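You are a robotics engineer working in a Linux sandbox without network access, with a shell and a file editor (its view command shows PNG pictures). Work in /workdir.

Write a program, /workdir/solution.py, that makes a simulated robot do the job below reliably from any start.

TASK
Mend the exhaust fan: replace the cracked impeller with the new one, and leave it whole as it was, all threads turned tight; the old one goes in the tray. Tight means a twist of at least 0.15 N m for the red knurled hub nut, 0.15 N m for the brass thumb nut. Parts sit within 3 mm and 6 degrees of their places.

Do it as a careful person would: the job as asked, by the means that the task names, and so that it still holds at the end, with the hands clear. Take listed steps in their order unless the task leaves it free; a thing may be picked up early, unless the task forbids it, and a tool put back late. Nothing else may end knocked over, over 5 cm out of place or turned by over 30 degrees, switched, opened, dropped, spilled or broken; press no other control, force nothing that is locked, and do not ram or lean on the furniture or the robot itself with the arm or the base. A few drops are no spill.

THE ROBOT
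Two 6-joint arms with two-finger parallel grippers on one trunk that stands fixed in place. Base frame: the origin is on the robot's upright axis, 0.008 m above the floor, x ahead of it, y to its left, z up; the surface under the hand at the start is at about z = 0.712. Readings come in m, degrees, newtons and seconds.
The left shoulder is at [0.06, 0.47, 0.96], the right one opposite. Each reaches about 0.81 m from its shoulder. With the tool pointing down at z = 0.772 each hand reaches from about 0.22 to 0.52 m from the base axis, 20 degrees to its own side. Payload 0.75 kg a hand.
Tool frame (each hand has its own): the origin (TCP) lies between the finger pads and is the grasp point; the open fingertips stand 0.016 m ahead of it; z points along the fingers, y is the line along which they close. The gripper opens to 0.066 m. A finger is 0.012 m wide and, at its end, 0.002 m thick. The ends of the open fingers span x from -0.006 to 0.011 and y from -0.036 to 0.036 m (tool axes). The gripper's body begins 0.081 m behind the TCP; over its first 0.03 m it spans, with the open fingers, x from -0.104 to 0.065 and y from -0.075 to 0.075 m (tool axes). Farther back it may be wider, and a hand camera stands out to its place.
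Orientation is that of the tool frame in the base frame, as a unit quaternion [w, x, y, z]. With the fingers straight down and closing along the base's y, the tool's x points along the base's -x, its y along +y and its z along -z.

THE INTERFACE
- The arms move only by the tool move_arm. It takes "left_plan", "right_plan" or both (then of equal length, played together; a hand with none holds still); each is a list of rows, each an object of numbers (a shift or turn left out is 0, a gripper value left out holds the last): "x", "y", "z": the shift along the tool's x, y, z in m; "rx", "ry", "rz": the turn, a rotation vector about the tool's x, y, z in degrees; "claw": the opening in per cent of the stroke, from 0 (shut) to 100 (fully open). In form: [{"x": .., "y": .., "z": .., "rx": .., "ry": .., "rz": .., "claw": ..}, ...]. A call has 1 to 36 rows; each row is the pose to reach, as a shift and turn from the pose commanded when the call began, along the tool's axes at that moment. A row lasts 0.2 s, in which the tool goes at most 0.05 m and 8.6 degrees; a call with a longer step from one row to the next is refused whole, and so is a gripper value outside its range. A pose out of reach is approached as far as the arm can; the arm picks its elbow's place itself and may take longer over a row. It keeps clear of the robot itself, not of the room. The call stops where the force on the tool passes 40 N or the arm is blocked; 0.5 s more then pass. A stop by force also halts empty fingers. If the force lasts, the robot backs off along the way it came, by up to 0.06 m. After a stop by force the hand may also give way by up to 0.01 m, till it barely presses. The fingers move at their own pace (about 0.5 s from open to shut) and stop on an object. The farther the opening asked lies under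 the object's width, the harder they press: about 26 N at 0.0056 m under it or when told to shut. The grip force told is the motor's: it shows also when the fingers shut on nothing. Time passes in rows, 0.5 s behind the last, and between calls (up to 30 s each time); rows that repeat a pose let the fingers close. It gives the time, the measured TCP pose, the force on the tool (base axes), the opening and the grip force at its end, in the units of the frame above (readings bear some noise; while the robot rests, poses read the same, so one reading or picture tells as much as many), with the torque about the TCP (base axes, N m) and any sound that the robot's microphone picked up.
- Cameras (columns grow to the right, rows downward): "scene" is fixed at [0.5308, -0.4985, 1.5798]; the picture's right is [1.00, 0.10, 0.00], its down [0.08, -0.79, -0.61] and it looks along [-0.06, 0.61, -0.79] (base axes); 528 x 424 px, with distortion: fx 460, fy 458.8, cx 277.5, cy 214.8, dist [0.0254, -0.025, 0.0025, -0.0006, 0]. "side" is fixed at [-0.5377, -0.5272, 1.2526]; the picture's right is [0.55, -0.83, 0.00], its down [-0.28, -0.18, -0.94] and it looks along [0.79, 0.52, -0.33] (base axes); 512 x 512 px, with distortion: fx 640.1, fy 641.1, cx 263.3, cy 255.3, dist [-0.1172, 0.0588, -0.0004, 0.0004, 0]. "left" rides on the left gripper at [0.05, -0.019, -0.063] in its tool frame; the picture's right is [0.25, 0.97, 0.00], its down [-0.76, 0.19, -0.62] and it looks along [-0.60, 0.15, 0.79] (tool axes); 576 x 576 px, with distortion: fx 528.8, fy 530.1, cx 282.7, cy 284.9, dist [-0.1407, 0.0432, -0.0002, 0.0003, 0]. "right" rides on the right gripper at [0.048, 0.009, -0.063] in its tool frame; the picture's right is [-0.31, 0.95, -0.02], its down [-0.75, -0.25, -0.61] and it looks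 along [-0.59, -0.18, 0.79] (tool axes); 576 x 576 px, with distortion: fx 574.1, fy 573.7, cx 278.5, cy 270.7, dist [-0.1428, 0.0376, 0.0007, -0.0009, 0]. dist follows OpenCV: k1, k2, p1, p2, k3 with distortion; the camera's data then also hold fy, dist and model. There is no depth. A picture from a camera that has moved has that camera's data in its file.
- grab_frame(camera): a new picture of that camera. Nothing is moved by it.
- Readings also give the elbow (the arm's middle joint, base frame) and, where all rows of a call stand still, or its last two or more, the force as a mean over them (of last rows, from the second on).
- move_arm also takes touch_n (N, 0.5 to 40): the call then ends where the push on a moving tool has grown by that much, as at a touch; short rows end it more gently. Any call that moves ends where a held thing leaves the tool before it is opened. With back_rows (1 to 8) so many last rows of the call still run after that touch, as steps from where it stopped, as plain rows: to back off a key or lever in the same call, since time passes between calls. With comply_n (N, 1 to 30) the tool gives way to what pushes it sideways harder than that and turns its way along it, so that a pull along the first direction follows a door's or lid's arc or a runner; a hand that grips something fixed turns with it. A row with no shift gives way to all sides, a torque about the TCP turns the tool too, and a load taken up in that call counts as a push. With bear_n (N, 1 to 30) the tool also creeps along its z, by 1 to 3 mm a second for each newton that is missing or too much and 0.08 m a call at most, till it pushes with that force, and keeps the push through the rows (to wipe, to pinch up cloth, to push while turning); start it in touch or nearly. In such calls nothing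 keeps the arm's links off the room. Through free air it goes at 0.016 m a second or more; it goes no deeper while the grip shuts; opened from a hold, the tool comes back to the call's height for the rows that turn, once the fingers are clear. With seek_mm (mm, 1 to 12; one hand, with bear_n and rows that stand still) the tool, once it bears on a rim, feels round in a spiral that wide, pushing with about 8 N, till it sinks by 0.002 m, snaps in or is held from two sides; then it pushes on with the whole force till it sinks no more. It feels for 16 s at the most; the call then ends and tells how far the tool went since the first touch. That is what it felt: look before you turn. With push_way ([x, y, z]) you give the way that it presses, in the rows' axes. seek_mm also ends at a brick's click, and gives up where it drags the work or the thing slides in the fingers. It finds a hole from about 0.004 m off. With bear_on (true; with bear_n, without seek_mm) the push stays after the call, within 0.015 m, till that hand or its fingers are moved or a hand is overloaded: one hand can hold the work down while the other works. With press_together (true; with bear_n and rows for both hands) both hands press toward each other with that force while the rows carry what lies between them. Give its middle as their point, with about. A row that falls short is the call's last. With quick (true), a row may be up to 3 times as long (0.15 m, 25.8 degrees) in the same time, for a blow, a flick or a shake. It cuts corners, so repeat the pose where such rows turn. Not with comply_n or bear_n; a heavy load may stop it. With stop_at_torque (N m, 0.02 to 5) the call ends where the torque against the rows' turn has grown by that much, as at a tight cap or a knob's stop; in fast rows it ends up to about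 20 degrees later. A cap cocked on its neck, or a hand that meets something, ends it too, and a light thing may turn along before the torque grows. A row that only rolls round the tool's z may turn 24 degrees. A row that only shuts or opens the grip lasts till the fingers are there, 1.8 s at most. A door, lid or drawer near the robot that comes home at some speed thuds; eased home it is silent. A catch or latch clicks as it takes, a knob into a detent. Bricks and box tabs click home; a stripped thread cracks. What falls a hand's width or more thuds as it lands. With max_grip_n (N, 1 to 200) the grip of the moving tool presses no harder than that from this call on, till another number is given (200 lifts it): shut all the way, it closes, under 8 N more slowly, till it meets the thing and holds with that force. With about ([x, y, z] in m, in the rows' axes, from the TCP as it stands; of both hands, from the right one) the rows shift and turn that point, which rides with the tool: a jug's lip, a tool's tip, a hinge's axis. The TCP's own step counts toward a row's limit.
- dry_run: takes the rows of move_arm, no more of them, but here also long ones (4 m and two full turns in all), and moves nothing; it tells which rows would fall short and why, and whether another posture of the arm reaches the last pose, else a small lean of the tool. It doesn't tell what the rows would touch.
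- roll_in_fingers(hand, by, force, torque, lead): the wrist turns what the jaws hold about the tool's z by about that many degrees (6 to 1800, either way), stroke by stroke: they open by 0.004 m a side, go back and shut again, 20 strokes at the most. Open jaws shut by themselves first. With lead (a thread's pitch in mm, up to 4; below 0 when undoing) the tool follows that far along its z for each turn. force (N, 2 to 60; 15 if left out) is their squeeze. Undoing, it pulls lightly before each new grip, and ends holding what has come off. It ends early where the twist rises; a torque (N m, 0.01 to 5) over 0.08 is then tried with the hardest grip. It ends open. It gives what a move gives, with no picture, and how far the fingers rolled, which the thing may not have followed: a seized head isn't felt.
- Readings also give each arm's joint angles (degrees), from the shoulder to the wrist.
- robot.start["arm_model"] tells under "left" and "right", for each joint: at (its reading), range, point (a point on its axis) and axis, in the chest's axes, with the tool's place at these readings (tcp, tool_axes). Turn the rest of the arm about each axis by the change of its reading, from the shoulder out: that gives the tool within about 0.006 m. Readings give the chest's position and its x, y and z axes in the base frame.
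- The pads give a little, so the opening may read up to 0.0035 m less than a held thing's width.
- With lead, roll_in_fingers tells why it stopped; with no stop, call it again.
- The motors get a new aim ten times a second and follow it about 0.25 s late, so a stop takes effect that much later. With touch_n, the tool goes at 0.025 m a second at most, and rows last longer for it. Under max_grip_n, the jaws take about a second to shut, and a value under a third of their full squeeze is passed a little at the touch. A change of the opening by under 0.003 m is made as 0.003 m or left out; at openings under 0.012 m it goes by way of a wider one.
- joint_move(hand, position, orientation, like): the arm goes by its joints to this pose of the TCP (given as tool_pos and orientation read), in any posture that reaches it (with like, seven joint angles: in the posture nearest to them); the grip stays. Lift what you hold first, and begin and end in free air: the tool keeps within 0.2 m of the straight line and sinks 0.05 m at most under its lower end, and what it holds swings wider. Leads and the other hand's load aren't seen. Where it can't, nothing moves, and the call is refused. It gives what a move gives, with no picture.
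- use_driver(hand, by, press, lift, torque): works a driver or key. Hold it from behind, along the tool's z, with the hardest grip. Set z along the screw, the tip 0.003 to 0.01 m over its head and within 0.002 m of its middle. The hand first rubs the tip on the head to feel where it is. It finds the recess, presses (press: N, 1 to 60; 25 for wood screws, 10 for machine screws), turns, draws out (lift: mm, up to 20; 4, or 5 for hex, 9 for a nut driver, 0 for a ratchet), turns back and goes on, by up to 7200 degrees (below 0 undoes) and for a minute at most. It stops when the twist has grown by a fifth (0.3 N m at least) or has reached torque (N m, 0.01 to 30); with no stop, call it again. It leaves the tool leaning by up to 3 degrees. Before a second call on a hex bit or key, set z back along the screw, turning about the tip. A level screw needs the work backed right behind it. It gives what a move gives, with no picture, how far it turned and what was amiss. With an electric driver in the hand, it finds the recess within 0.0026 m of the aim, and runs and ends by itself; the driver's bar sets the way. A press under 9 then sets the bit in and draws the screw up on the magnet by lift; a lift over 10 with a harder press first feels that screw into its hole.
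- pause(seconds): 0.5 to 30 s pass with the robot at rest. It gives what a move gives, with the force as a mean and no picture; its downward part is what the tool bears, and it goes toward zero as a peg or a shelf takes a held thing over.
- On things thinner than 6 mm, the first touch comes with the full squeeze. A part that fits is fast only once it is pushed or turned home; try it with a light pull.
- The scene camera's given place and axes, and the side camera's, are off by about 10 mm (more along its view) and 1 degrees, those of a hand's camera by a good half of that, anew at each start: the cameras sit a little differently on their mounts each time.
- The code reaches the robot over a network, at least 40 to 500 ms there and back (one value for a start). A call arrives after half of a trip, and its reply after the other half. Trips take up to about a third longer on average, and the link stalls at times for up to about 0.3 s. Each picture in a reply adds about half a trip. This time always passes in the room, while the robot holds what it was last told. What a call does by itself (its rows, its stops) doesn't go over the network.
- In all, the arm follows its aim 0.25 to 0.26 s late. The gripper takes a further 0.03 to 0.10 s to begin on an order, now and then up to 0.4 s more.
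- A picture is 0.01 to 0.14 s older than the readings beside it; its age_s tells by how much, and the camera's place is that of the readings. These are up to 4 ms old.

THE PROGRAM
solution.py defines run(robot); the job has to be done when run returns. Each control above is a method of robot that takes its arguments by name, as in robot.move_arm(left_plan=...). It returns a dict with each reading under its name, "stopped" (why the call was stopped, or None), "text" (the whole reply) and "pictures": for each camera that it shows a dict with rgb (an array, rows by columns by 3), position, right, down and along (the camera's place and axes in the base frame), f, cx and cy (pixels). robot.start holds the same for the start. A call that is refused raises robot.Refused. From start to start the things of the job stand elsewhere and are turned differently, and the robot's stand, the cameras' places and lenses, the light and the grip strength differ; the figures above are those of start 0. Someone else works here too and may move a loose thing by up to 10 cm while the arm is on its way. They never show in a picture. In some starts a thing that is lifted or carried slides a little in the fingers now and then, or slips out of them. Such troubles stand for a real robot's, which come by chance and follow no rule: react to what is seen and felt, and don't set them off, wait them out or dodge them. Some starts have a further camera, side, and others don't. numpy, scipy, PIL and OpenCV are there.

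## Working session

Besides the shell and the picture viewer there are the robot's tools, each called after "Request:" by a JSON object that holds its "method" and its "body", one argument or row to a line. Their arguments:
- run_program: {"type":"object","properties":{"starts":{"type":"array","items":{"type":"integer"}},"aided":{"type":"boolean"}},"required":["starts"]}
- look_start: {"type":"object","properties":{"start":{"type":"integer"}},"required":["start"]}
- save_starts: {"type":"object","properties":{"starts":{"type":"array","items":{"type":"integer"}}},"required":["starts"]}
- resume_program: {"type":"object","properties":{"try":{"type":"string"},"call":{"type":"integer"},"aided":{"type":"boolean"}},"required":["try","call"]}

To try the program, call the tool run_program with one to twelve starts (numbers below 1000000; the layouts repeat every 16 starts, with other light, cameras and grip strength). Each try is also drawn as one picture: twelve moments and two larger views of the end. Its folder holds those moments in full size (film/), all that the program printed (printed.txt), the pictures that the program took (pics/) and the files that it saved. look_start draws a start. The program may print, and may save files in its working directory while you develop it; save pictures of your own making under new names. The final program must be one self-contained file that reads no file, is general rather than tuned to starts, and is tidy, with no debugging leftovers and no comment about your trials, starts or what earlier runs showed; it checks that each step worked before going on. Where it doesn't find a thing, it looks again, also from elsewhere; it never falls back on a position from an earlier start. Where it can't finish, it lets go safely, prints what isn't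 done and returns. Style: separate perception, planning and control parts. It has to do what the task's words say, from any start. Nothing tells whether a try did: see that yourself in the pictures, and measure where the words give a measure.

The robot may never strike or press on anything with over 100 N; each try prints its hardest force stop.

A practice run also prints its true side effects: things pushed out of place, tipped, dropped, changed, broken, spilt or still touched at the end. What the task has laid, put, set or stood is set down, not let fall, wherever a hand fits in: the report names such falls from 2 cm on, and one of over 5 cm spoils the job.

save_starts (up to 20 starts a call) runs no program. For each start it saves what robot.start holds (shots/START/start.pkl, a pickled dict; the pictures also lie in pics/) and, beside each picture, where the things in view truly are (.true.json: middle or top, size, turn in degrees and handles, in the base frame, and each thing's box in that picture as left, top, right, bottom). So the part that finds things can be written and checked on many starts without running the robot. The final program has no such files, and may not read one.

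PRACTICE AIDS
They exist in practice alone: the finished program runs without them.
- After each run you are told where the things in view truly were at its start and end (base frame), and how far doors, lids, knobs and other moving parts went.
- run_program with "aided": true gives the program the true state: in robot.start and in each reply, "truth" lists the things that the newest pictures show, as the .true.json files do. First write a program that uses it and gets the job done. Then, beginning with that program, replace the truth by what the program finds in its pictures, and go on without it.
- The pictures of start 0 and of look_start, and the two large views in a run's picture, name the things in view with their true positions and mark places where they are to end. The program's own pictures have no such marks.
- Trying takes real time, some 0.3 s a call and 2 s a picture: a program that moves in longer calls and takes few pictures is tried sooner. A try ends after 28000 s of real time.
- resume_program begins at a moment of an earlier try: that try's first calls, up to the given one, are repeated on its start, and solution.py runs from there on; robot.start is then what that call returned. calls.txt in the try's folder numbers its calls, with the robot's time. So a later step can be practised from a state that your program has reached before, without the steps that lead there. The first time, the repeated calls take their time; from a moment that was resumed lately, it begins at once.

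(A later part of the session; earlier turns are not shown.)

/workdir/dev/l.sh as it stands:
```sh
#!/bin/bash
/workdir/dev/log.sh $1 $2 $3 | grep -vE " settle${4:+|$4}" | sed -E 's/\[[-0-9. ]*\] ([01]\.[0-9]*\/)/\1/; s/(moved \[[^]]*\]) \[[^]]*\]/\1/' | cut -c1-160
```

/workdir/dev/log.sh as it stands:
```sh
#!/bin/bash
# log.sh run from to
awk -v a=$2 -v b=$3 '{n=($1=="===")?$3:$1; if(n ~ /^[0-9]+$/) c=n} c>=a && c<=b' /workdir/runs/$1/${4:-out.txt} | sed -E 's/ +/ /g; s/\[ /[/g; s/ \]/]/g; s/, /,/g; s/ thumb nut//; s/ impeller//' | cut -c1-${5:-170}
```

View /workdir/v/a.png

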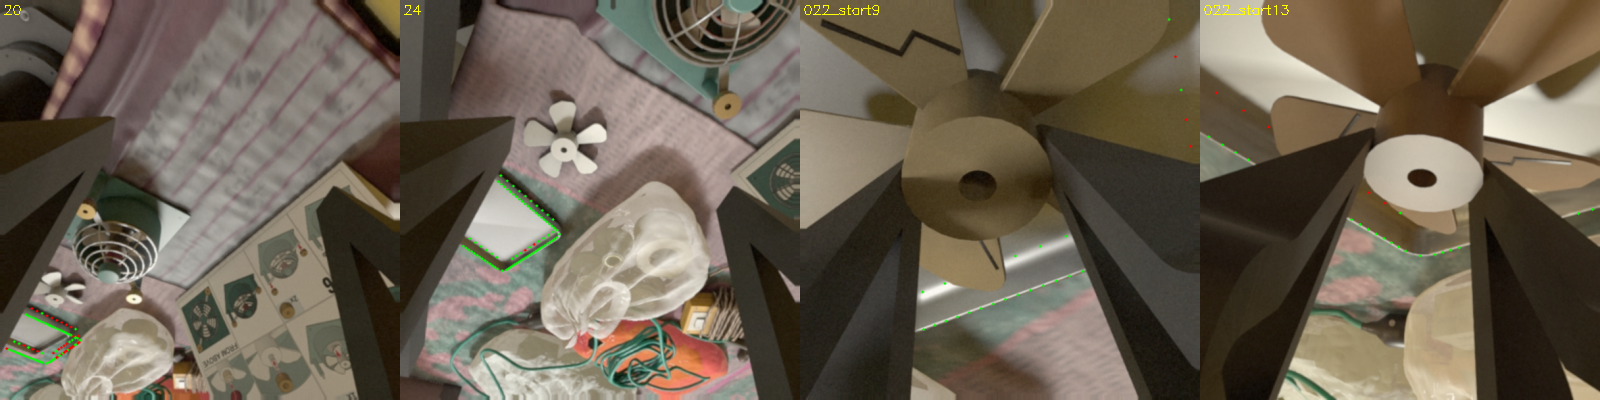

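```bash
cd /workdir && bash dev/l.sh 022_start9 0 100 | cut -c1-150 | head -50
```

```text
=== STEP 0 find the things (0s)
6 mount [41.7 -21.6 -61.2] [1. 3.9 -1.2] 0.94/79
37 cal 1 0.88/459 size 0.960 [379.7 144.6 721.] [-0.1 -0.2 -0.2 2.3 -0.4 -0.1] misfit 0.0 [0.947]
37 cal 2 0.86/408 size 0.951 [384.7 144.7 722.8] [0.1 0.1 -0.4 2. -0.5 1.7] misfit 0.4 [0.947]
37 cal 3 0.85/348 size 0.944 [384.2 147.1 726.1] [0. -0.3 0. 1.9 -0.5 2.2] misfit 0.3 [0.947]
37 cal 4 0.83/317 size 0.943 [384.5 147.4 727.5] [0. -0.5 -0. 1.9 -0.4 2.5] misfit 0.4 [0.947]
37 cal 5 0.84/222 size 0.944 [384.7 147.4 728.1] [-0. -0.5 -0.2 1.9 -0.2 2.5] misfit 0.4 [0.947]
37 cal 6 0.77/363 size 0.947 [385.9 146. 724.] [-0. 0. -0.3 2. -0.5 2.1] misfit 0.5 [0.947]
37 cal 7 0.82/203 size 0.949 [386.3 145.4 722.4] [-0. 0.2 -0.5 2. -0.5 2.] misfit 0.5 [0.947]
37 cal 8 0.89/513 size 0.947 [385.3 146.7 724.8] [-0. -0.2 -0.2 1.9 -0.5 2.2] misfit 0.6 [0.947]
37 cal 9 0.86/337 size 0.946 [384.6 147.3 725.9] [-0. -0.4 0. 1.9 -0.5 2.2] misfit 0.5 [0.947]
37 scan new 0.92/122
37 scan new 0.99/153
37 scan tray 0.67/94
37 scan tray 0.66/93
Setback: the tray is not in sight.
65 mount [41.9 -21.6 -60.6] [0.1 -0. 0.] 0.71/60
96 cal 1 0.87/450 size 0.960 [379.9 144.7 720.1] [-0.1 -0.2 -0.2 2.1 -0.4 0.2] misfit 0.0 [0.947]
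96 cal 2 0.82/402 size 0.948 [384.6 145.4 723.6] [0.1 -0. -0.3 1.9 -0.5 1.9] misfit 0.3 [0.947]
96 cal 3 0.88/345 size 0.943 [383.7 147.7 726.2] [0. -0.5 0.2 1.9 -0.4 2.4] misfit 0.4 [0.947]
96 cal 4 0.85/332 size 0.943 [384.5 147.4 726.] [0. -0.4 0.1 1.9 -0.4 2.5] misfit 0.4 [0.947]
96 cal 5 0.88/188 size 0.943 [384.3 147.6 724.8] [-0. -0.4 0.3 1.9 -0.7 2.4] misfit 0.4 [0.947]
96 cal 6 0.77/426 size 0.946 [384.8 147. 721.3] [-0. -0.1 0.4 2. -1.1 2.1] misfit 0.4 [0.947]
96 cal 7 0.84/222 size 0.947 [385.1 146.5 721.3] [0. -0. 0.2 1.9 -0.9 2.1] misfit 0.5 [0.947]
96 cal 8 0.88/507 size 0.944 [383.8 148.1 723.8] [0. -0.5 0.6 1.9 -0.9 2.3] misfit 0.5 [0.947]
96 cal 9 0.87/330 size 0.944 [383.8 148.2 724.1] [0. -0.5 0.6 1.9 -0.9 2.3] misfit 0.5 [0.947]
96 scan new 0.91/133
96 scan new 0.70/103
96 scan new 0.97/151
96 scan tray 0.66/93
96 scan tray 0.72/84
96 scan tray 0.66/93
=== STEP 97 get the right hand's bearings (224s)
```

```bash
cd /workdir && wc -l src/*.py && cat src/a_geometry.py src/b_shapes.py
```

```text
  113 src/a_geometry.py
  229 src/b_shapes.py
  430 src/c_perception.py
  221 src/d_planning.py
  207 src/e_control.py
  606 src/f_job.py
 1806 total
"""Replace the cracked impeller of an exhaust fan.

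The fan is taken apart from the top (thumb nuts, guard, hub nut, collar, impeller), the loose
parts are parked on the free cloth beside it, and it is built up again round the new impeller.
The arm's readings are only roughly right, so each grasp and each fit is steered by a hand camera.

Parts of this file: geometry, shapes of the things, perception, planning, control, the job.
Lengths are in metres, angles in radians unless named otherwise; a pose is a 4 x 4 matrix.
"""
from collections import namedtuple
from contextlib import contextmanager
from copy import copy
from functools import cached_property, partial
from itertools import combinations, product

import cv2
import numpy as np
from scipy.optimize import least_squares
from scipy.spatial.transform import Rotation

# ======================================================================================
# Geometry
# ======================================================================================

MM = 0.001
DEG = np.pi / 180
UP = np.array([0.0, 0.0, 1.0])
FINGERS_DOWN = np.diag([-1.0, 1.0, -1.0])


def turn(vector):
    return cv2.Rodrigues(np.asarray(vector, float))[0]


def turn_vector(matrix):
    return Rotation.from_matrix(matrix[:3, :3]).as_rotvec()


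def unit(vectors):
    return vectors / np.maximum(np.linalg.norm(vectors, axis=-1, keepdims=True), 1e-12)


def wrap(angle, period=2 * np.pi):
    return (angle + period / 2) % period - period / 2


def pose_of(position=(0, 0, 0), rotation=None):
    pose = np.eye(4)
    pose[:3, 3] = position
    if rotation is not None:
        pose[:3, :3] = rotation
    return pose


def upright(position, yaw=0.0):
    return pose_of(position, turn(UP * yaw))


def pointing_down(position, yaw=0.0):
    return pose_of(position, turn(UP * yaw) @ FINGERS_DOWN)


def yaw_of(pose):
    """The turn about the vertical, of an upright thing or of a hand that points down."""
    return np.arctan2(-pose[0, 1], pose[1, 1])


def tilt_of(pose):
    return np.arccos(np.clip(pose[2, 2], -1, 1))


def levelled(pose):
    return upright(pose[:3, 3], yaw_of(pose))


def inverse(pose):
    return pose_of(-pose[:3, :3].T @ pose[:3, 3], pose[:3, :3].T)


def carry(pose, points):
    return np.asarray(points) @ pose[:3, :3].T + pose[:3, 3]


def shifted(pose, shift):
    return pose_of(pose[:3, 3] + shift, pose[:3, :3])


def nudged(pose, step):
    """The pose shifted by step[:3] and turned about its own origin by step[3:], in outer axes."""
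    return pose_of(pose[:3, 3] + step[:3], turn(step[3:]) @ pose[:3, :3])


def gap(start, end):
    """The step that nudges start to end."""
    return np.r_[end[:3, 3] - start[:3, 3], turn_vector(end[:3, :3] @ start[:3, :3].T)]


def distance(first, second):
    """How far apart two poses are, seen from above."""
    return np.linalg.norm(first[:2, 3] - second[:2, 3])


def lever(arm):
    """Turns a step of a rigid body at one point into its step at the point `arm` away."""
    matrix = np.eye(6)
    matrix[:3, 3:] = np.cross(np.eye(3), arm).T
    return matrix


def around(angles):
    return np.stack([np.cos(angles), np.sin(angles), np.zeros_like(angles)], -1)


# ======================================================================================
# Shapes of the things (own frames with z up from the foot, nominal sizes in millimetres)
# ======================================================================================

# Kinds of edge: any change of colour, the border of something green, the border of something
# dark. The last two run with the thing on their left.
STEP, GREEN, DARK = range(3)

# An edge with a bulge is the outline of a tube of that radius, to the right of its middle line.
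Edges = namedtuple("Edges", "points tangents kinds bulges")
Cylinder = namedtuple("Cylinder", "x y radius bore bottom top")


def hidden(points, eye, cylinders):
    """Which points lie behind one of the cylinders."""
    behind = np.zeros(len(points), bool)
    rays = eye - points
    climb = np.where(abs(rays[:, 2]) < 1e-9, 1e-9, rays[:, 2])
    run = np.maximum((rays[:, :2] ** 2).sum(1), 1e-12)
    for x, y, radius, bore, bottom, top in cylinders:
        enter = np.clip((bottom - points[:, 2]) / climb, 0, 1)
        leave = np.clip((top - points[:, 2]) / climb, 0, 1)
        offsets = points[:, :2] - (x, y)
        nearest = np.clip(-(offsets * rays[:, :2]).sum(1) / run, enter, leave)
        distances = np.linalg.norm(offsets + np.array([nearest, enter, leave])[..., None] * rays[:, :2], axis=2)
        behind |= (leave - enter > 1e-3) & (distances[0] < 0.99 * radius) & (distances.max(0) > bore)
    return behind


class Shape:
    """Edges to look for, upright cylinders that hide edges, and convex hulls of the bulk."""

    def __init__(self, edges=(), solids=(), hulls=()):
        self.edges, self.solids, self.hulls = list(edges), list(solids), list(hulls)

    def __add__(self, other):
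        return Shape(self.edges + other.edges, self.solids + other.solids,
                     self.hulls + other.hulls)

    @property
    def count(self):
        return sum(len(edges.points) for edges in self.edges)

    def placed(self, shift=(0, 0, 0), yaw=0.0, scale=1.0):
        """The shape scaled and turned about its origin, and then shifted."""
        pose = upright(shift, yaw)
        edges = [Edges(carry(pose, scale * points), tangents @ pose[:3, :3].T, kinds, scale * bulges)
                 for points, tangents, kinds, bulges in self.edges]
        solids = [Cylinder(*carry(pose, (x, y, 0))[:2], radius, bore, bottom + shift[2], top + shift[2])
                  for x, y, radius, bore, bottom, top in scale * np.array(self.solids)]
        return Shape(edges, solids, [carry(pose, scale * hull) for hull in self.hulls])

    def repeated(self, count):
        return sum((self.placed(yaw=2 * np.pi * k / count) for k in range(count)), Shape())

    def bulk(self):
        """The shape as something that only hides others."""
        return Shape(solids=self.solids, hulls=self.hulls)

    def contours(self, eye):
        points, tangents, kinds, bulges = (np.concatenate(column) for column in zip(*self.edges))
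        sideways = np.cross(tangents, eye - points)
        sine = np.clip(abs(bulges) / np.maximum(np.linalg.norm(sideways, axis=1), 1e-9), 0, 1)
        points = (points + (bulges * np.sqrt(1 - sine ** 2))[:, None] * unit(sideways)
                  + (abs(bulges) * sine)[:, None] * unit(np.cross(sideways, tangents)))
        return points, tangents, kinds

    def seen_from(self, eye):
        """Points, tangents and kinds of the edges that the eye can see."""
        contours = self.contours(eye)
        visible = ~hidden(contours[0], eye, self.solids)
        return [column[visible] for column in contours]


def edge(points, tangents, kind, bulge):
    count = len(points)
    return Shape([Edges(points, tangents, np.full(count, kind), np.full(count, float(bulge)))])


def line(start, end, count, kind=STEP, bulge=0):
    start, end = np.array(start, float), np.array(end, float)
    shares = (np.arange(count)[:, None] + 0.7) / (count + 0.4)
    return edge(start + shares * (end - start), np.tile(unit(end - start), (count, 1)), kind, bulge)


def ring(radius, height, count, bulge=0):
    angles = np.arange(count) * 2 * np.pi / count
    return edge(radius * around(angles) + height * UP, around(angles + np.pi / 2), STEP, bulge)


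def tube(start, end, radius, count):
    return line(start, end, count, bulge=radius) + line(start, end, count, bulge=-radius)


def wire(corners, radius):
    shape = Shape()
    ball = radius * np.r_[np.eye(3), -np.eye(3)]
    for start, end in zip(corners, corners[1:]):
        shape += tube(start, end, radius, 1) + Shape(hulls=[np.r_[start + ball, end + ball]])
    return shape


def solid(radius, bottom, top, bore=0):
    circle = radius * around(np.arange(16) * np.pi / 8)
    return Shape(solids=[Cylinder(0, 0, radius, bore, bottom, top)],
                 hulls=[np.r_[circle + bottom * UP, circle + top * UP]])


def slab(corner, top):
    """The bulk of a square plate, given by one corner."""
    square = np.array([turn(UP * k * np.pi / 2) @ corner for k in range(4)])
    return Shape(hulls=[np.r_[square, square + top * UP]])


def column(radius, bottom, top, count):
    """An upright cylinder with its flanks and its top edge."""
    flank_count = int(np.clip(count * (top - bottom) / (6 * radius), 2, 10))
    return (solid(radius, bottom, top) + ring(radius, top, count)
            + tube(bottom * UP, top * UP, radius, flank_count))


FINGER_TIP = 16 * MM


def finger_corner(opening, side, back, camera_side, outer):
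    """A corner of a finger's cross-section, `back` behind its tip, in the tool frame."""
    x = 7.6 * MM + 0.209 * back if camera_side else -2.3 * MM - 0.335 * back
    y = 1.9 * MM + 0.415 * back if outer else 0.087 * back
    return x, side * (opening / 2 + y), FINGER_TIP - back


def fingers_shape(opening):
    outline = (((0, True, False), (0, False, False), 10),
               ((0, False, False), (30 * MM, False, False), 16),
               ((20 * MM, True, True), (0, True, True), 16))
    return sum((line(*[finger_corner(opening, side, *end) for end in (start, stop)][::side],
                     count, DARK)
                for side in (-1, 1) for start, stop, count in outline), Shape())


def finger_hulls(opening):
    return [np.array([finger_corner(opening, side, back, camera_side, outer)
                      for back in np.linspace(0, 70 * MM, 5)
                      for camera_side in (True, False) for outer in (True, False)])
            for side in (-1, 1)]


def hand_points():
    """Points on the gripper's body and its camera, in the tool frame."""
    body = grid((85, 75, 20), (21.25, 25, 20)) + (-20, 0, -101)
    camera = grid((15, 45, 0), (15, 15, 1)) + (55, 0, -50)
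    wrist = grid((40, 40, 60), (20, 20, 30)) + (0, 0, -180)
    return np.r_[body, camera, wrist] * MM


POST_OFFSET, STUD_TOP, SHAFT_TOP, TRAY_FLOOR = 100.7, 76.8, 81.8, 4


def housing_shape():
    """The square plate with the duct; the two posts stand on the x axis."""
    corner = 85 * np.sqrt(2)
    plate = line((corner, 0, 3), (0, corner, 3), 40, GREEN).repeated(4) + slab((corner, 0, 0), 3)
    hole = ring(3, 3, 10).placed((0, 101, 0))
    post = (tube(6 * UP, 58 * UP, 7.9, 8) + solid(7.9, 0, 61)).placed((POST_OFFSET, 0, 0))
    return plate + (hole + post).repeated(2) + solid(66.25, 0, 61, bore=62.6)


def rim_shape():
    return ring(66.25, 61, 60) + ring(62.6, 61, 60)


def impeller_shape():
    """A tall hub with five pitched blades low on it; the first one lies along x."""
    pitch = turn((24 * DEG, 0, 0))
    half = [(20, 7.75), (45, 16.55), (50.5, 16.5), (54.5, 11), (56.5, 3)]
    corners = [pitch @ (u, side * v, 0) + 10 * UP for side in (-1, 1) for u, v in half[::-side]]
    blade = Shape(hulls=[np.array(corners + [10 * UP])])
    for first, count in ((0, 7), (3, 3), (5, 3), (8, 7)):
        blade += line(corners[first], corners[first + 1], count, bulge=0.8)
    return blade.repeated(5) + column(17.05, 14, 29.8, 36) + solid(17.05, 0, 14) + ring(4.3, 29.8, 12)


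def motor_shape():
    return ring(25.85, 27, 30)


def shaft_shape():
    return tube(36 * UP, 71 * UP, 3.9, 10) + solid(3.9, 30, 80) + ring(3.05, SHAFT_TOP, 14)


def stud_shape():
    return tube(65 * UP, 74 * UP, 2.8, 3) + solid(2.8, 61, 75) + ring(2, STUD_TOP, 8)


def collar_shape():
    return column(10.5, 0, 10, 36) + ring(4.3, 10, 14) + ring(10.5, 0, 30)


def hub_nut_shape():
    dome = ring(6.5, 12.2, 60, bulge=6.5) + solid(11, 0, 16.5) + solid(7, 0, 19)
    knurl = solid(13, 0, 14) + tube(2 * UP, 11 * UP, 13.3, 4)
    return knurl + ring(13, 0, 48) + ring(13, 14, 36) + dome


def thumb_nut_shape():
    return column(12.88, 6, 16.9, 40) + ring(3.23, 16.9, 12) + ring(13, 6, 30) + solid(7, 0, 6)


def guard_shape():
    """A dome of wire rings with a knob on top and two eyed arms along x."""
    shape = (ring(14.5, 49.3, 40, bulge=1.5) + tube(38 * UP, 48 * UP, 16, 3) + ring(16, 36.6, 30)
             + solid(16.15, 36.6, 49.3))
    rings = [(26, 37.1), (37, 33), (47, 26), (57, 16), (63.8, 4.9)]
    for radius, height in rings:
        shape += (ring(radius - 0.75, height, 18) + ring(radius + 0.65, height, 18)).placed(yaw=10 * DEG)
        shape += wire(radius * around(np.arange(25) * np.pi / 12) + (height - 0.7) * UP, 1.2).bulk()
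    spoke = wire([np.array([radius, 0, height - 1]) for radius, height in [(16, 39)] + rings], 1.2)
    eye = (ring(9.05, 3.8, 16) + ring(3.55, 3.8, 10)).placed((POST_OFFSET, 0, 0))
    arm = line((68, 4.9, 3.8), (92, 4.9, 3.8), 7) + line((68, -4.9, 3.8), (92, -4.9, 3.8), 7)
    arm += wire([np.array([64, 0, 2]), np.array([92, 0, 2])], 5).bulk()
    arm += solid(9, 0, 3.7).placed((POST_OFFSET, 0, 0))
    return shape + spoke.bulk().repeated(6) + (arm + eye).repeated(2)


def tray_shape():
    rim = line((66, 73.5, 20), (-66, 73.5, 20), 24) + line((73, 68, 20), (68, 73, 20), 1)
    return (rim + line((60, 71, 2), (-60, 71, 2), 10)).repeated(4) + slab((80, 80, 0), 20)
```

```bash
cd /workdir && cat src/c_perception.py
```

```text
# ======================================================================================
# Perception
# ======================================================================================

# `count` edge points of a shape were matched, which is `share` of those in view.
Fit = namedtuple("Fit", "pose covariance share count")
REACHES = (10, 8, 6, 4, 3, 3)


def spread(shift, tilt, yaw=1e-4, height=None):
    """A covariance for the pose of a thing, from standard deviations in the outer axes."""
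    return np.diag([shift, shift, shift if height is None else height, tilt, tilt, yaw]) ** 2


class View:
    """One picture, freed of lens distortion, with the pose of its camera."""

    BORDER = 16
    DIRECTIONS = 16

    def __init__(self, picture):
        self.focal = np.array([picture["f"], picture.get("fy", picture["f"])])
        self.middle = np.array([picture["cx"], picture["cy"]]) + self.BORDER
        raw, straight = np.eye(3), np.eye(3)
        raw[:2] = np.c_[np.diag(self.focal), self.middle - self.BORDER]
        straight[:2] = np.c_[np.diag(self.focal), self.middle]
        rows, columns = picture["rgb"].shape[:2]
        x, y = cv2.initUndistortRectifyMap(
            raw, np.array(picture.get("dist", np.zeros(5)), float), None, straight,
            (columns + 2 * self.BORDER, rows + 2 * self.BORDER), cv2.CV_32F)
        smooth = cv2.GaussianBlur(np.float32(picture["rgb"]), (0, 0), 0.6)
        self.rgb = cv2.remap(smooth, x, y, cv2.INTER_LINEAR, borderMode=cv2.BORDER_REPLICATE)
        self.free = np.uint8((x > 3) & (x < columns - 4) & (y > 3) & (y < rows - 4))
        self.free[[0, -1]] = self.free[:, [0, -1]] = 0
        left, _, right = np.linalg.svd(np.c_[picture["right"], picture["down"], picture["along"]])
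        self.camera = pose_of(picture["position"], left @ right)
        self.maps = {}

    def project(self, points):
        local = carry(inverse(self.camera), points)
        return local[..., :2] / np.maximum(local[..., 2:], 2 * MM) * self.focal + self.middle

    def homogeneous(self, points):
        """Three rows: the points' columns and rows times their depths, and the depths."""
        local = carry(inverse(self.camera), points)
        local[:, :2] = local[:, :2] * self.focal + local[:, 2:] * self.middle
        return np.ascontiguousarray(local.T, np.float32)

    def rays(self, pixels):
        flat = (np.asarray(pixels) - self.middle) / self.focal
        return np.concatenate([flat, np.ones_like(flat[..., :1])], -1) @ self.camera[:3, :3].T

    def on_level(self, pixels, height):
        """Where the rays through the pixels meet a level plane."""
        rays = self.rays(pixels)
        eye = self.camera[:3, 3]
        return eye + rays * (height - eye[2]) / np.minimum(rays[..., 2:], -1e-3)

    def without(self, hulls, pose, margin=5):
        """The view less what lies behind these convex sets of points."""
        view = copy(self)
        view.free, view.maps = self.free.copy(), {}
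        for points in hulls:
            outline = cv2.convexHull(np.int32(np.round(self.project(carry(pose, points)))))
            cv2.fillConvexPoly(view.free, outline, 0)
            cv2.polylines(view.free, [outline], True, 0, 2 * margin)
        return view

    def index(self, pixels):
        """Rows and columns of the pixels; those outside fall on the picture's unused border."""
        whole = np.clip(pixels + 0.5, 0, np.array(self.free.shape[::-1]) - 1).astype(np.int32)
        return whole[..., 1], whole[..., 0]

    def shows(self, pixels):
        return self.free[self.index(pixels)] > 0

    def outline(self, shape, pose):
        """The shape's visible edges: outer points, pixels, normals in the picture and kinds."""
        own, tangents, kinds = shape.seen_from(carry(inverse(pose), self.camera[:3, 3]))
        points = carry(pose, own)
        pixels = self.project(points)
        along = unit(self.project(carry(pose, own + 0.1 * MM * tangents)) - pixels)
        return points, pixels, np.c_[-along[:, 1], along[:, 0]], kinds

    def nearest_edges(self, pixels, normals, kinds, reach):
        """For each pixel the offset along its normal to the likeliest edge, and its contrast."""
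        steps = np.arange(-reach - 3, reach + 3.01, 0.5)
        lines = pixels[:, None] + steps[:, None] * normals[:, None]
        sideways = np.c_[normals[:, 1], -normals[:, 0]][:, None]
        profile = np.mean([cv2.remap(self.rgb, np.float32(lines + k * sideways), None,
                                     cv2.INTER_LINEAR, borderMode=cv2.BORDER_REPLICATE)
                           for k in range(-2, 3)], 0)
        level = profile.mean((1, 2))[:, None] + 20
        jump = profile[:, 8:-4] - profile[:, 4:-8]
        step = np.linalg.norm(jump, axis=2) / level / 1.7
        green = np.log((profile[..., 1] + 12) / (profile[..., 0] + 12))
        response = np.choose(kinds[:, None], [
            step,
            (step / 2 + (green[:, 4:-8] - green[:, 8:-4]).clip(0))
            * (green[:, :-12] - green[:, 12:] > 0.06),
            jump.mean(2).clip(0) / level])
        steps = steps[7:-7]
        before, here, after = response[:, :-2], response[:, 1:-1], response[:, 2:]
        peaks = here * ((here >= before) & (here > after))
        merit = np.sqrt(peaks) * np.exp(-0.5 * (steps / (0.8 * reach)) ** 2)
        best = np.arange(len(pixels)), merit.argmax(1)
        bend = np.minimum(before[best] - 2 * here[best] + after[best], -1e-9)
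        fraction = np.clip(0.5 * (before[best] - after[best]) / bend, -0.5, 0.5)
        return steps[best[1]] + 0.5 * fraction, peaks[best]

    @cached_property
    def gradients(self):
        tones = cv2.GaussianBlur(np.log(self.rgb + 12), (0, 0), 1.0)
        return cv2.Sobel(tones, -1, 1, 0, scale=1 / 8), cv2.Sobel(tones, -1, 0, 1, scale=1 / 8)

    def evidence(self, kind, direction, slack):
        """How much each pixel looks like lying within `slack` of an edge of this kind."""
        if (kind, direction, slack) in self.maps:
            return self.maps[kind, direction, slack]
        cos, sin = around(np.array(direction * 2 * np.pi / self.DIRECTIONS))[:2].tolist()
        across = cv2.addWeighted(self.gradients[0], cos, self.gradients[1], sin, 0)
        along = cv2.addWeighted(self.gradients[0], -sin, self.gradients[1], cos, 0)
        if kind == STEP:
            mix = np.full((1, 3), 280.0)
            strength = (np.sqrt(cv2.transform(across * across, mix))
                        - 1.5 * np.sqrt(cv2.transform(along * along, mix)))
        else:
            mix = np.array([[33.0, -33, 0]] if kind == GREEN else [[8.0, 8, 8]])
            strength = cv2.transform(across, mix) - 1.5 * abs(cv2.transform(along, mix))
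        disc = cv2.getStructuringElement(cv2.MORPH_ELLIPSE, (2 * slack + 1,) * 2)
        near = cv2.dilate(np.clip(strength - 0.1, 0, 1) * self.free, disc)
        clutter = 0.12 + 0.6 * cv2.blur(near, (12 * slack,) * 2)
        self.maps[kind, direction, slack] = self.free * (
            cv2.GaussianBlur(near, (0, 0), 0.6 * slack) - clutter)
        return self.maps[kind, direction, slack]


def refine(view, shape, expected, covariance, start=None, reaches=REACHES):
    """Fits the shape's pose to the edges in the picture, weighed against what was expected."""
    pose = expected if start is None else start
    trust = np.linalg.inv(covariance)
    for reach in reaches:
        outline = view.outline(shape, pose)
        points, pixels, normals, kinds = (column[view.shows(outline[1])] for column in outline)
        if len(points) < 6:
            return Fit(expected, covariance, 0.0, 0)
        offsets, contrast = view.nearest_edges(pixels, normals, kinds, reach)
        slopes = np.stack([((view.project(points + 1e-5 * axis) - pixels) * normals).sum(1) / 1e-5
                           for axis in np.eye(3)], 1)
        jacobian = np.c_[slopes, np.cross(points - pose[:3, 3], slopes)]
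        clarity = np.clip((contrast - 0.02) / 0.06, 0, 1)
        step, pull = np.zeros(6), trust @ gap(pose, expected)
        for width in reach * np.array([1, 0.6, 0.35, 0.25]):
            weighted = jacobian.T * clarity / (1 + ((offsets - jacobian @ step) / width) ** 2) ** 2
            information = weighted @ jacobian + trust
            step = np.linalg.solve(information, weighted @ offsets + pull)
        pose = nudged(pose, step)
    matched = (abs(offsets - jacobian @ step) < 1.2) & (clarity > 0.3)
    return Fit(pose, np.linalg.inv(information), matched.mean(), matched.sum())


def ladder(half, step):
    return np.arange(-round(half / step), round(half / step) + 1) * step


def grid(halves, steps):
    axes = np.meshgrid(*[ladder(half, step) for half, step in zip(halves, steps)])
    return np.stack([axis.ravel() for axis in axes], 1)


def candidates(view, shape, middle, ranges, slack, thinning=1):
    """Scores poses within the ranges (x, y, z, yaw) of the middle one; gives the best few."""
    points = view.outline(shape, middle)[0]
    ray = points.mean(0) - view.camera[:3, 3]
    pitch = 1.3 * slack * np.linalg.norm(ray) / view.focal[0]
    radius = np.linalg.norm(points - points.mean(0), axis=1).mean()
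    lattice = grid(ranges[:3], (pitch, pitch, pitch * max(abs(ray[2]), radius) / radius))
    batches, found = np.array_split(lattice, 1 + len(lattice) // 20000), []
    for yaw, shifts in product(ladder(ranges[3], pitch / radius), batches):
        moves = view.homogeneous(view.camera[:3, 3] + shifts)
        pose = nudged(middle, np.r_[0, 0, 0, 0, 0, yaw])
        points, _, normals, kinds = (column[::thinning] for column in view.outline(shape, pose))
        turns = np.arctan2(normals[:, 1], normals[:, 0]) / (2 * np.pi)
        directions = np.round(turns * view.DIRECTIONS).astype(int)
        directions %= np.where(kinds == STEP, view.DIRECTIONS // 2, view.DIRECTIONS)
        scores = np.zeros(len(shifts), np.float32)
        for kind, direction in set(zip(kinds, directions)):
            alike = points[(kinds == kind) & (directions == direction)]
            x, y, depth = view.homogeneous(alike)[:, :, None] + moves[:, None]
            depth = np.maximum(depth, 2 * MM)
            scores += cv2.remap(view.evidence(kind, direction, slack), x / depth, y / depth,
                                cv2.INTER_NEAREST).sum(0)
        for _ in range(3):
            best = scores.argmax()
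            found.append((scores[best], shifted(pose, shifts[best])))
            scores[np.linalg.norm(shifts - shifts[best], axis=1) < 3 * pitch] = -np.inf
    return found


def foremost(scored, count):
    return [pose for _, pose in sorted(scored, key=lambda one: -one[0])[:count]]


def quality(fit):
    return fit.count * fit.share ** 2


def best_of(fits):
    return max(fits, key=quality, default=Fit(None, None, 0.0, 0))


def most_agreed(fits):
    """Of fits in several views, the one that the others bear out best."""
    def support(fit):
        return quality(fit) + sum(quality(other) for other in fits
                                  if distance(fit.pose, other.pose) < 20 * MM) * 3

    return max(fits, key=support, default=None)


def locate(view, shape, expected, covariance, slack=3):
    """Finds the shape anywhere within 2.5 standard deviations of the expected pose."""
    ranges = 2.5 * np.sqrt(np.diag(covariance))[[0, 1, 2, 5]]
    starts = foremost(candidates(view, shape, expected, ranges, slack), 4)
    return best_of(refine(view, shape, expected, covariance, start) for start in starts)


def search(view, shape, centre, radius, period, height=2 * MM, tilt=1 * DEG):
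    """Fits of an upright shape that stands within `radius` of the centre, turned any way.

    `height` and `tilt` are the standard deviations of the level that it stands on.
    """
    size = 0.4 * (view.camera[2, 3] - centre[2])
    corners = grid((size / 2, size / 2, 0), [size / 2] * 3)
    ranges, scored = (size / 2, size / 2, 2 * height, period / 2), []
    for tile in centre + grid((radius, radius, 0), [size] * 3):
        if view.shows(view.project(tile + corners)).sum() > 1:
            scored += candidates(view, shape, upright(tile), ranges, 5, 1 + shape.count // 180)
    fits, tried = [], []
    for start in foremost(scored, 200):
        if len(fits) < 12 and sum(distance(start, other) < 15 * MM for other in tried) < 3:
            tried.append(start)
            expected = shifted(start, (centre[2] - start[2, 3]) * UP)
            covariance = spread(30 * MM, tilt, 10 * DEG if period else 1e-4, height)
            fits.append(refine(view, shape, expected, covariance, start, (14, 12) + REACHES))
    return fits


def find_mount(view, mount, opening):
    """Corrects where a hand camera sits by where it sees the fingers."""
    view = copy(view)
    view.camera = mount
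    fit = locate(view, fingers_shape(opening), np.eye(4), spread(7 * MM, 1e-4))
    return fit._replace(pose=inverse(fit.pose) @ mount)


Sighting = namedtuple("Sighting", "joints camera fit")
Calibration = namedtuple("Calibration", "chain mount size landmark misfit")


def wobble(point, pivot, shift, angle):
    """The covariance of a pose at `point` that is seen from an unsure pose at `pivot`."""
    arm = lever(point[:3, 3] - pivot[:3, 3])
    return arm @ spread(shift, angle, angle) @ arm.T


def sight(view, joints, shape, pose, rough):
    """A sighting of a landmark whose pose is known well or roughly, if the view shows it."""
    if view.shows(view.outline(shape, pose)[1]).sum() < 150:
        return None
    doubt = (8 * MM, 2.5 * DEG) if rough else (5 * MM, 1 * DEG)
    fit = locate(view, shape, pose, wobble(pose, view.camera, *doubt), 5)
    fit = refine(view, shape, fit.pose, spread(20 * MM, 5 * DEG, 5 * DEG))
    return Sighting(joints, view.camera, fit) if fit.share > 0.65 and fit.count > 120 else None


def calibrate(chain, mount, sightings, landmark, known):
    """Corrects an arm and its camera so that all sightings of an upright landmark agree.

    Unless the landmark is known, its pose and its size are found too.
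    """
    freedom = 1e-3 if known else 1
    deviations = np.r_[np.array([1.5, 1.5, 1.5, 3, 2, 3, 0.5, 0.5, 0.5]) * DEG, [6 * MM] * 3,
                       freedom * np.array([0.05, 0.05, 0.05, 0, 0, 10 * DEG, 0.04])]
    whiteners = [np.linalg.inv(np.linalg.cholesky(
        4 * fit.covariance + wobble(fit.pose, camera, 0.6 * MM, 0.15 * DEG)))
        for _, camera, fit in sightings]

    def explain(numbers):
        offsets, twist, shift, step, growth = np.split(numbers * deviations, [6, 9, 12, 18])
        size, place = 1 + growth[0], nudged(landmark, step)
        arm = chain.corrected(offsets, shift)
        pivot = 0.5 * FINGER_TIP * UP
        seat = pose_of(pivot, turn(twist)) @ shifted(mount, -pivot)
        misfit = []
        for (joints, camera, fit), whitener in zip(sightings, whiteners):
            local = inverse(camera) @ fit.pose
            local[:3, 3] *= size
            misfit.append(whitener @ gap(place, arm.forward(joints)[0] @ seat @ local))
        return Calibration(arm, seat, size, place, np.concatenate(misfit))

    return explain(least_squares(lambda numbers: np.r_[explain(numbers).misfit, numbers],
                                 np.zeros(len(deviations)), loss="soft_l1", f_scale=3).x)


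def bare_table(views, points):
    """Which points of a level grid lie on a bare surface: there the views show the same pattern."""
    window = (21, 21)
    patterns = []
    for view in views:
        pixels = np.float32(view.project(points))
        tone = cv2.remap(np.log(cv2.blur(view.rgb, (3, 3)).sum(2) + 30), pixels, None,
                         cv2.INTER_LINEAR)
        detail = cv2.GaussianBlur(tone, (0, 0), 1) - cv2.GaussianBlur(tone, (0, 0), 3)
        detail /= np.sqrt(cv2.GaussianBlur(detail * detail, (0, 0), 3)) + 1e-3
        patterns.append(detail * view.shows(pixels))
    likeness = np.zeros(points.shape[:2])
    for first, second in combinations(patterns, 2):
        energy = np.maximum(cv2.blur(first * first, window), cv2.blur(second * second, window))
        for shift in product(range(-2, 3), repeat=2):
            common = cv2.blur(first * np.roll(second, shift, (0, 1)), window)
            likeness = np.maximum(likeness, common / (energy + 0.05))
    return likeness > 0.55


class Thing:
    """Something with a shape, a last known pose, and the turn after which it looks the same."""

    def __init__(self, name, shape, period=0.0):
        self.name, self.shape, self.period = name, shape, period
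        self.pose = None
        self.on_pin = False

    def turned_like(self, pose, yaw):
        """Of the poses that look like the given one, that with its yaw nearest to `yaw`."""
        angle = wrap(yaw - yaw_of(pose))
        if self.period:
            angle -= wrap(angle, self.period)
        return pose @ upright((0, 0, 0), angle)


class Part(Thing):
    """A part of the fan. It sits on a pin (the shaft or the studs) that ends at `pin` height.

    It is gripped where it is `width` wide, with the fingertips `tips` above its foot.
    """

    def __init__(self, name, shape, scale, seat, pin, width, tips, period=0.0, pitch=0.0):
        super().__init__(name, shape.placed(scale=scale), period)
        self.seat = upright(scale * np.array(seat, float))
        self.travel = scale * (pin - seat[2])
        self.width, self.tips, self.pitch = scale * width, scale * tips, scale * pitch
        self.thread = self.engaged = 0.0
        self.on_pin = True
        self.rise = 0.0
        self.parking = None


class Bench:
    """What is known about the fan, its parts and the tray."""

    def __init__(self, scale):
        self.scale = scale
        self.fan = Thing("fan", housing_shape().placed(scale=scale), np.pi)
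        self.tray = Thing("tray", tray_shape().placed(scale=MM), np.pi / 2)
        self.near_nut, self.far_nut = (
            Part(name, thumb_nut_shape(), scale, (x, 0, 65), STUD_TOP, 26, 5.5, pitch=1)
            for name, x in (("near thumb nut", -POST_OFFSET), ("far thumb nut", POST_OFFSET)))
        self.guard = Part("guard", guard_shape(), scale, (0, 0, 61), STUD_TOP, 32, 40, np.pi)
        self.hub_nut = Part("hub nut", hub_nut_shape(), scale, (0, 0, 72), SHAFT_TOP, 26.6, 2.5,
                            pitch=1.25)
        self.collar = Part("collar", collar_shape(), scale, (0, 0, 62), SHAFT_TOP, 21, 2.2)
        self.old, self.new = (
            Part(name, impeller_shape(), scale, (0, 0, 32), SHAFT_TOP, 34, 18.5, 2 * np.pi / 5)
            for name in ("cracked impeller", "new impeller"))
        self.new.on_pin = False
        self.parts = [self.near_nut, self.far_nut, self.guard, self.hub_nut, self.collar,
                      self.old, self.new]
        self.table = None

    def set_fan(self, pose):
        self.fan.pose = pose
        for part in self.parts:
            if part.on_pin:
                part.pose = self.above_seat(part, part.rise)

    def above_seat(self, part, rise):
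        return self.fan.pose @ shifted(part.seat, rise * UP)

    def assembly(self, without=None):
        """The fan's shape with the parts that are on it; a guard hides what is under it."""
        shape = housing_shape() + stud_shape().placed((POST_OFFSET, 0, 0)).repeated(2)
        parts = [self.near_nut, self.far_nut, self.guard]
        if not self.guard.on_pin:
            shape += rim_shape() + shaft_shape()
            parts = self.parts
            if not (self.old.on_pin or self.new.on_pin):
                shape += motor_shape()
        return sum((part.shape.placed(part.seat[:3, 3] + part.rise * UP, yaw_of(part.seat))
                    for part in parts if part.on_pin and part is not without),
                   shape.placed(scale=self.scale))

    def shape_of(self, thing):
        return self.assembly() if thing is self.fan else thing.shape

    def standing(self, *besides):
        """The things whose places on the table are known."""
        things = [self.fan, self.tray] + [part for part in self.parts if not part.on_pin]
        return [thing for thing in things if thing.pose is not None and thing not in besides]

    def obstacles(self, *besides):
        return [(self.shape_of(thing), thing.pose) for thing in self.standing(*besides)]

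    def in_tray(self, pose):
        return abs(carry(inverse(self.tray.pose), pose[:3, 3])[:2]).max() < 30 * MM

    def scan(self, view, thing, centre, radius):
        """The best fit of a thing on the table near the centre, where nothing else stands."""
        for other in self.standing(thing, self.tray):
            view = view.without(self.shape_of(other).hulls, other.pose)
        level = np.r_[centre[:2], self.table]
        eye = view.camera[:3, 3]
        unsure = 0.04 * (eye[2] - self.table) if thing is self.tray else 3 * MM
        fit = best_of(search(view, self.shape_of(thing), level, radius, thing.period, unsure))
        if fit.count and thing is self.tray:
            position = view.on_level(view.project(fit.pose[:3, 3]), self.table)
            return fit._replace(pose=upright(position, yaw_of(fit.pose)))
        return fit
```

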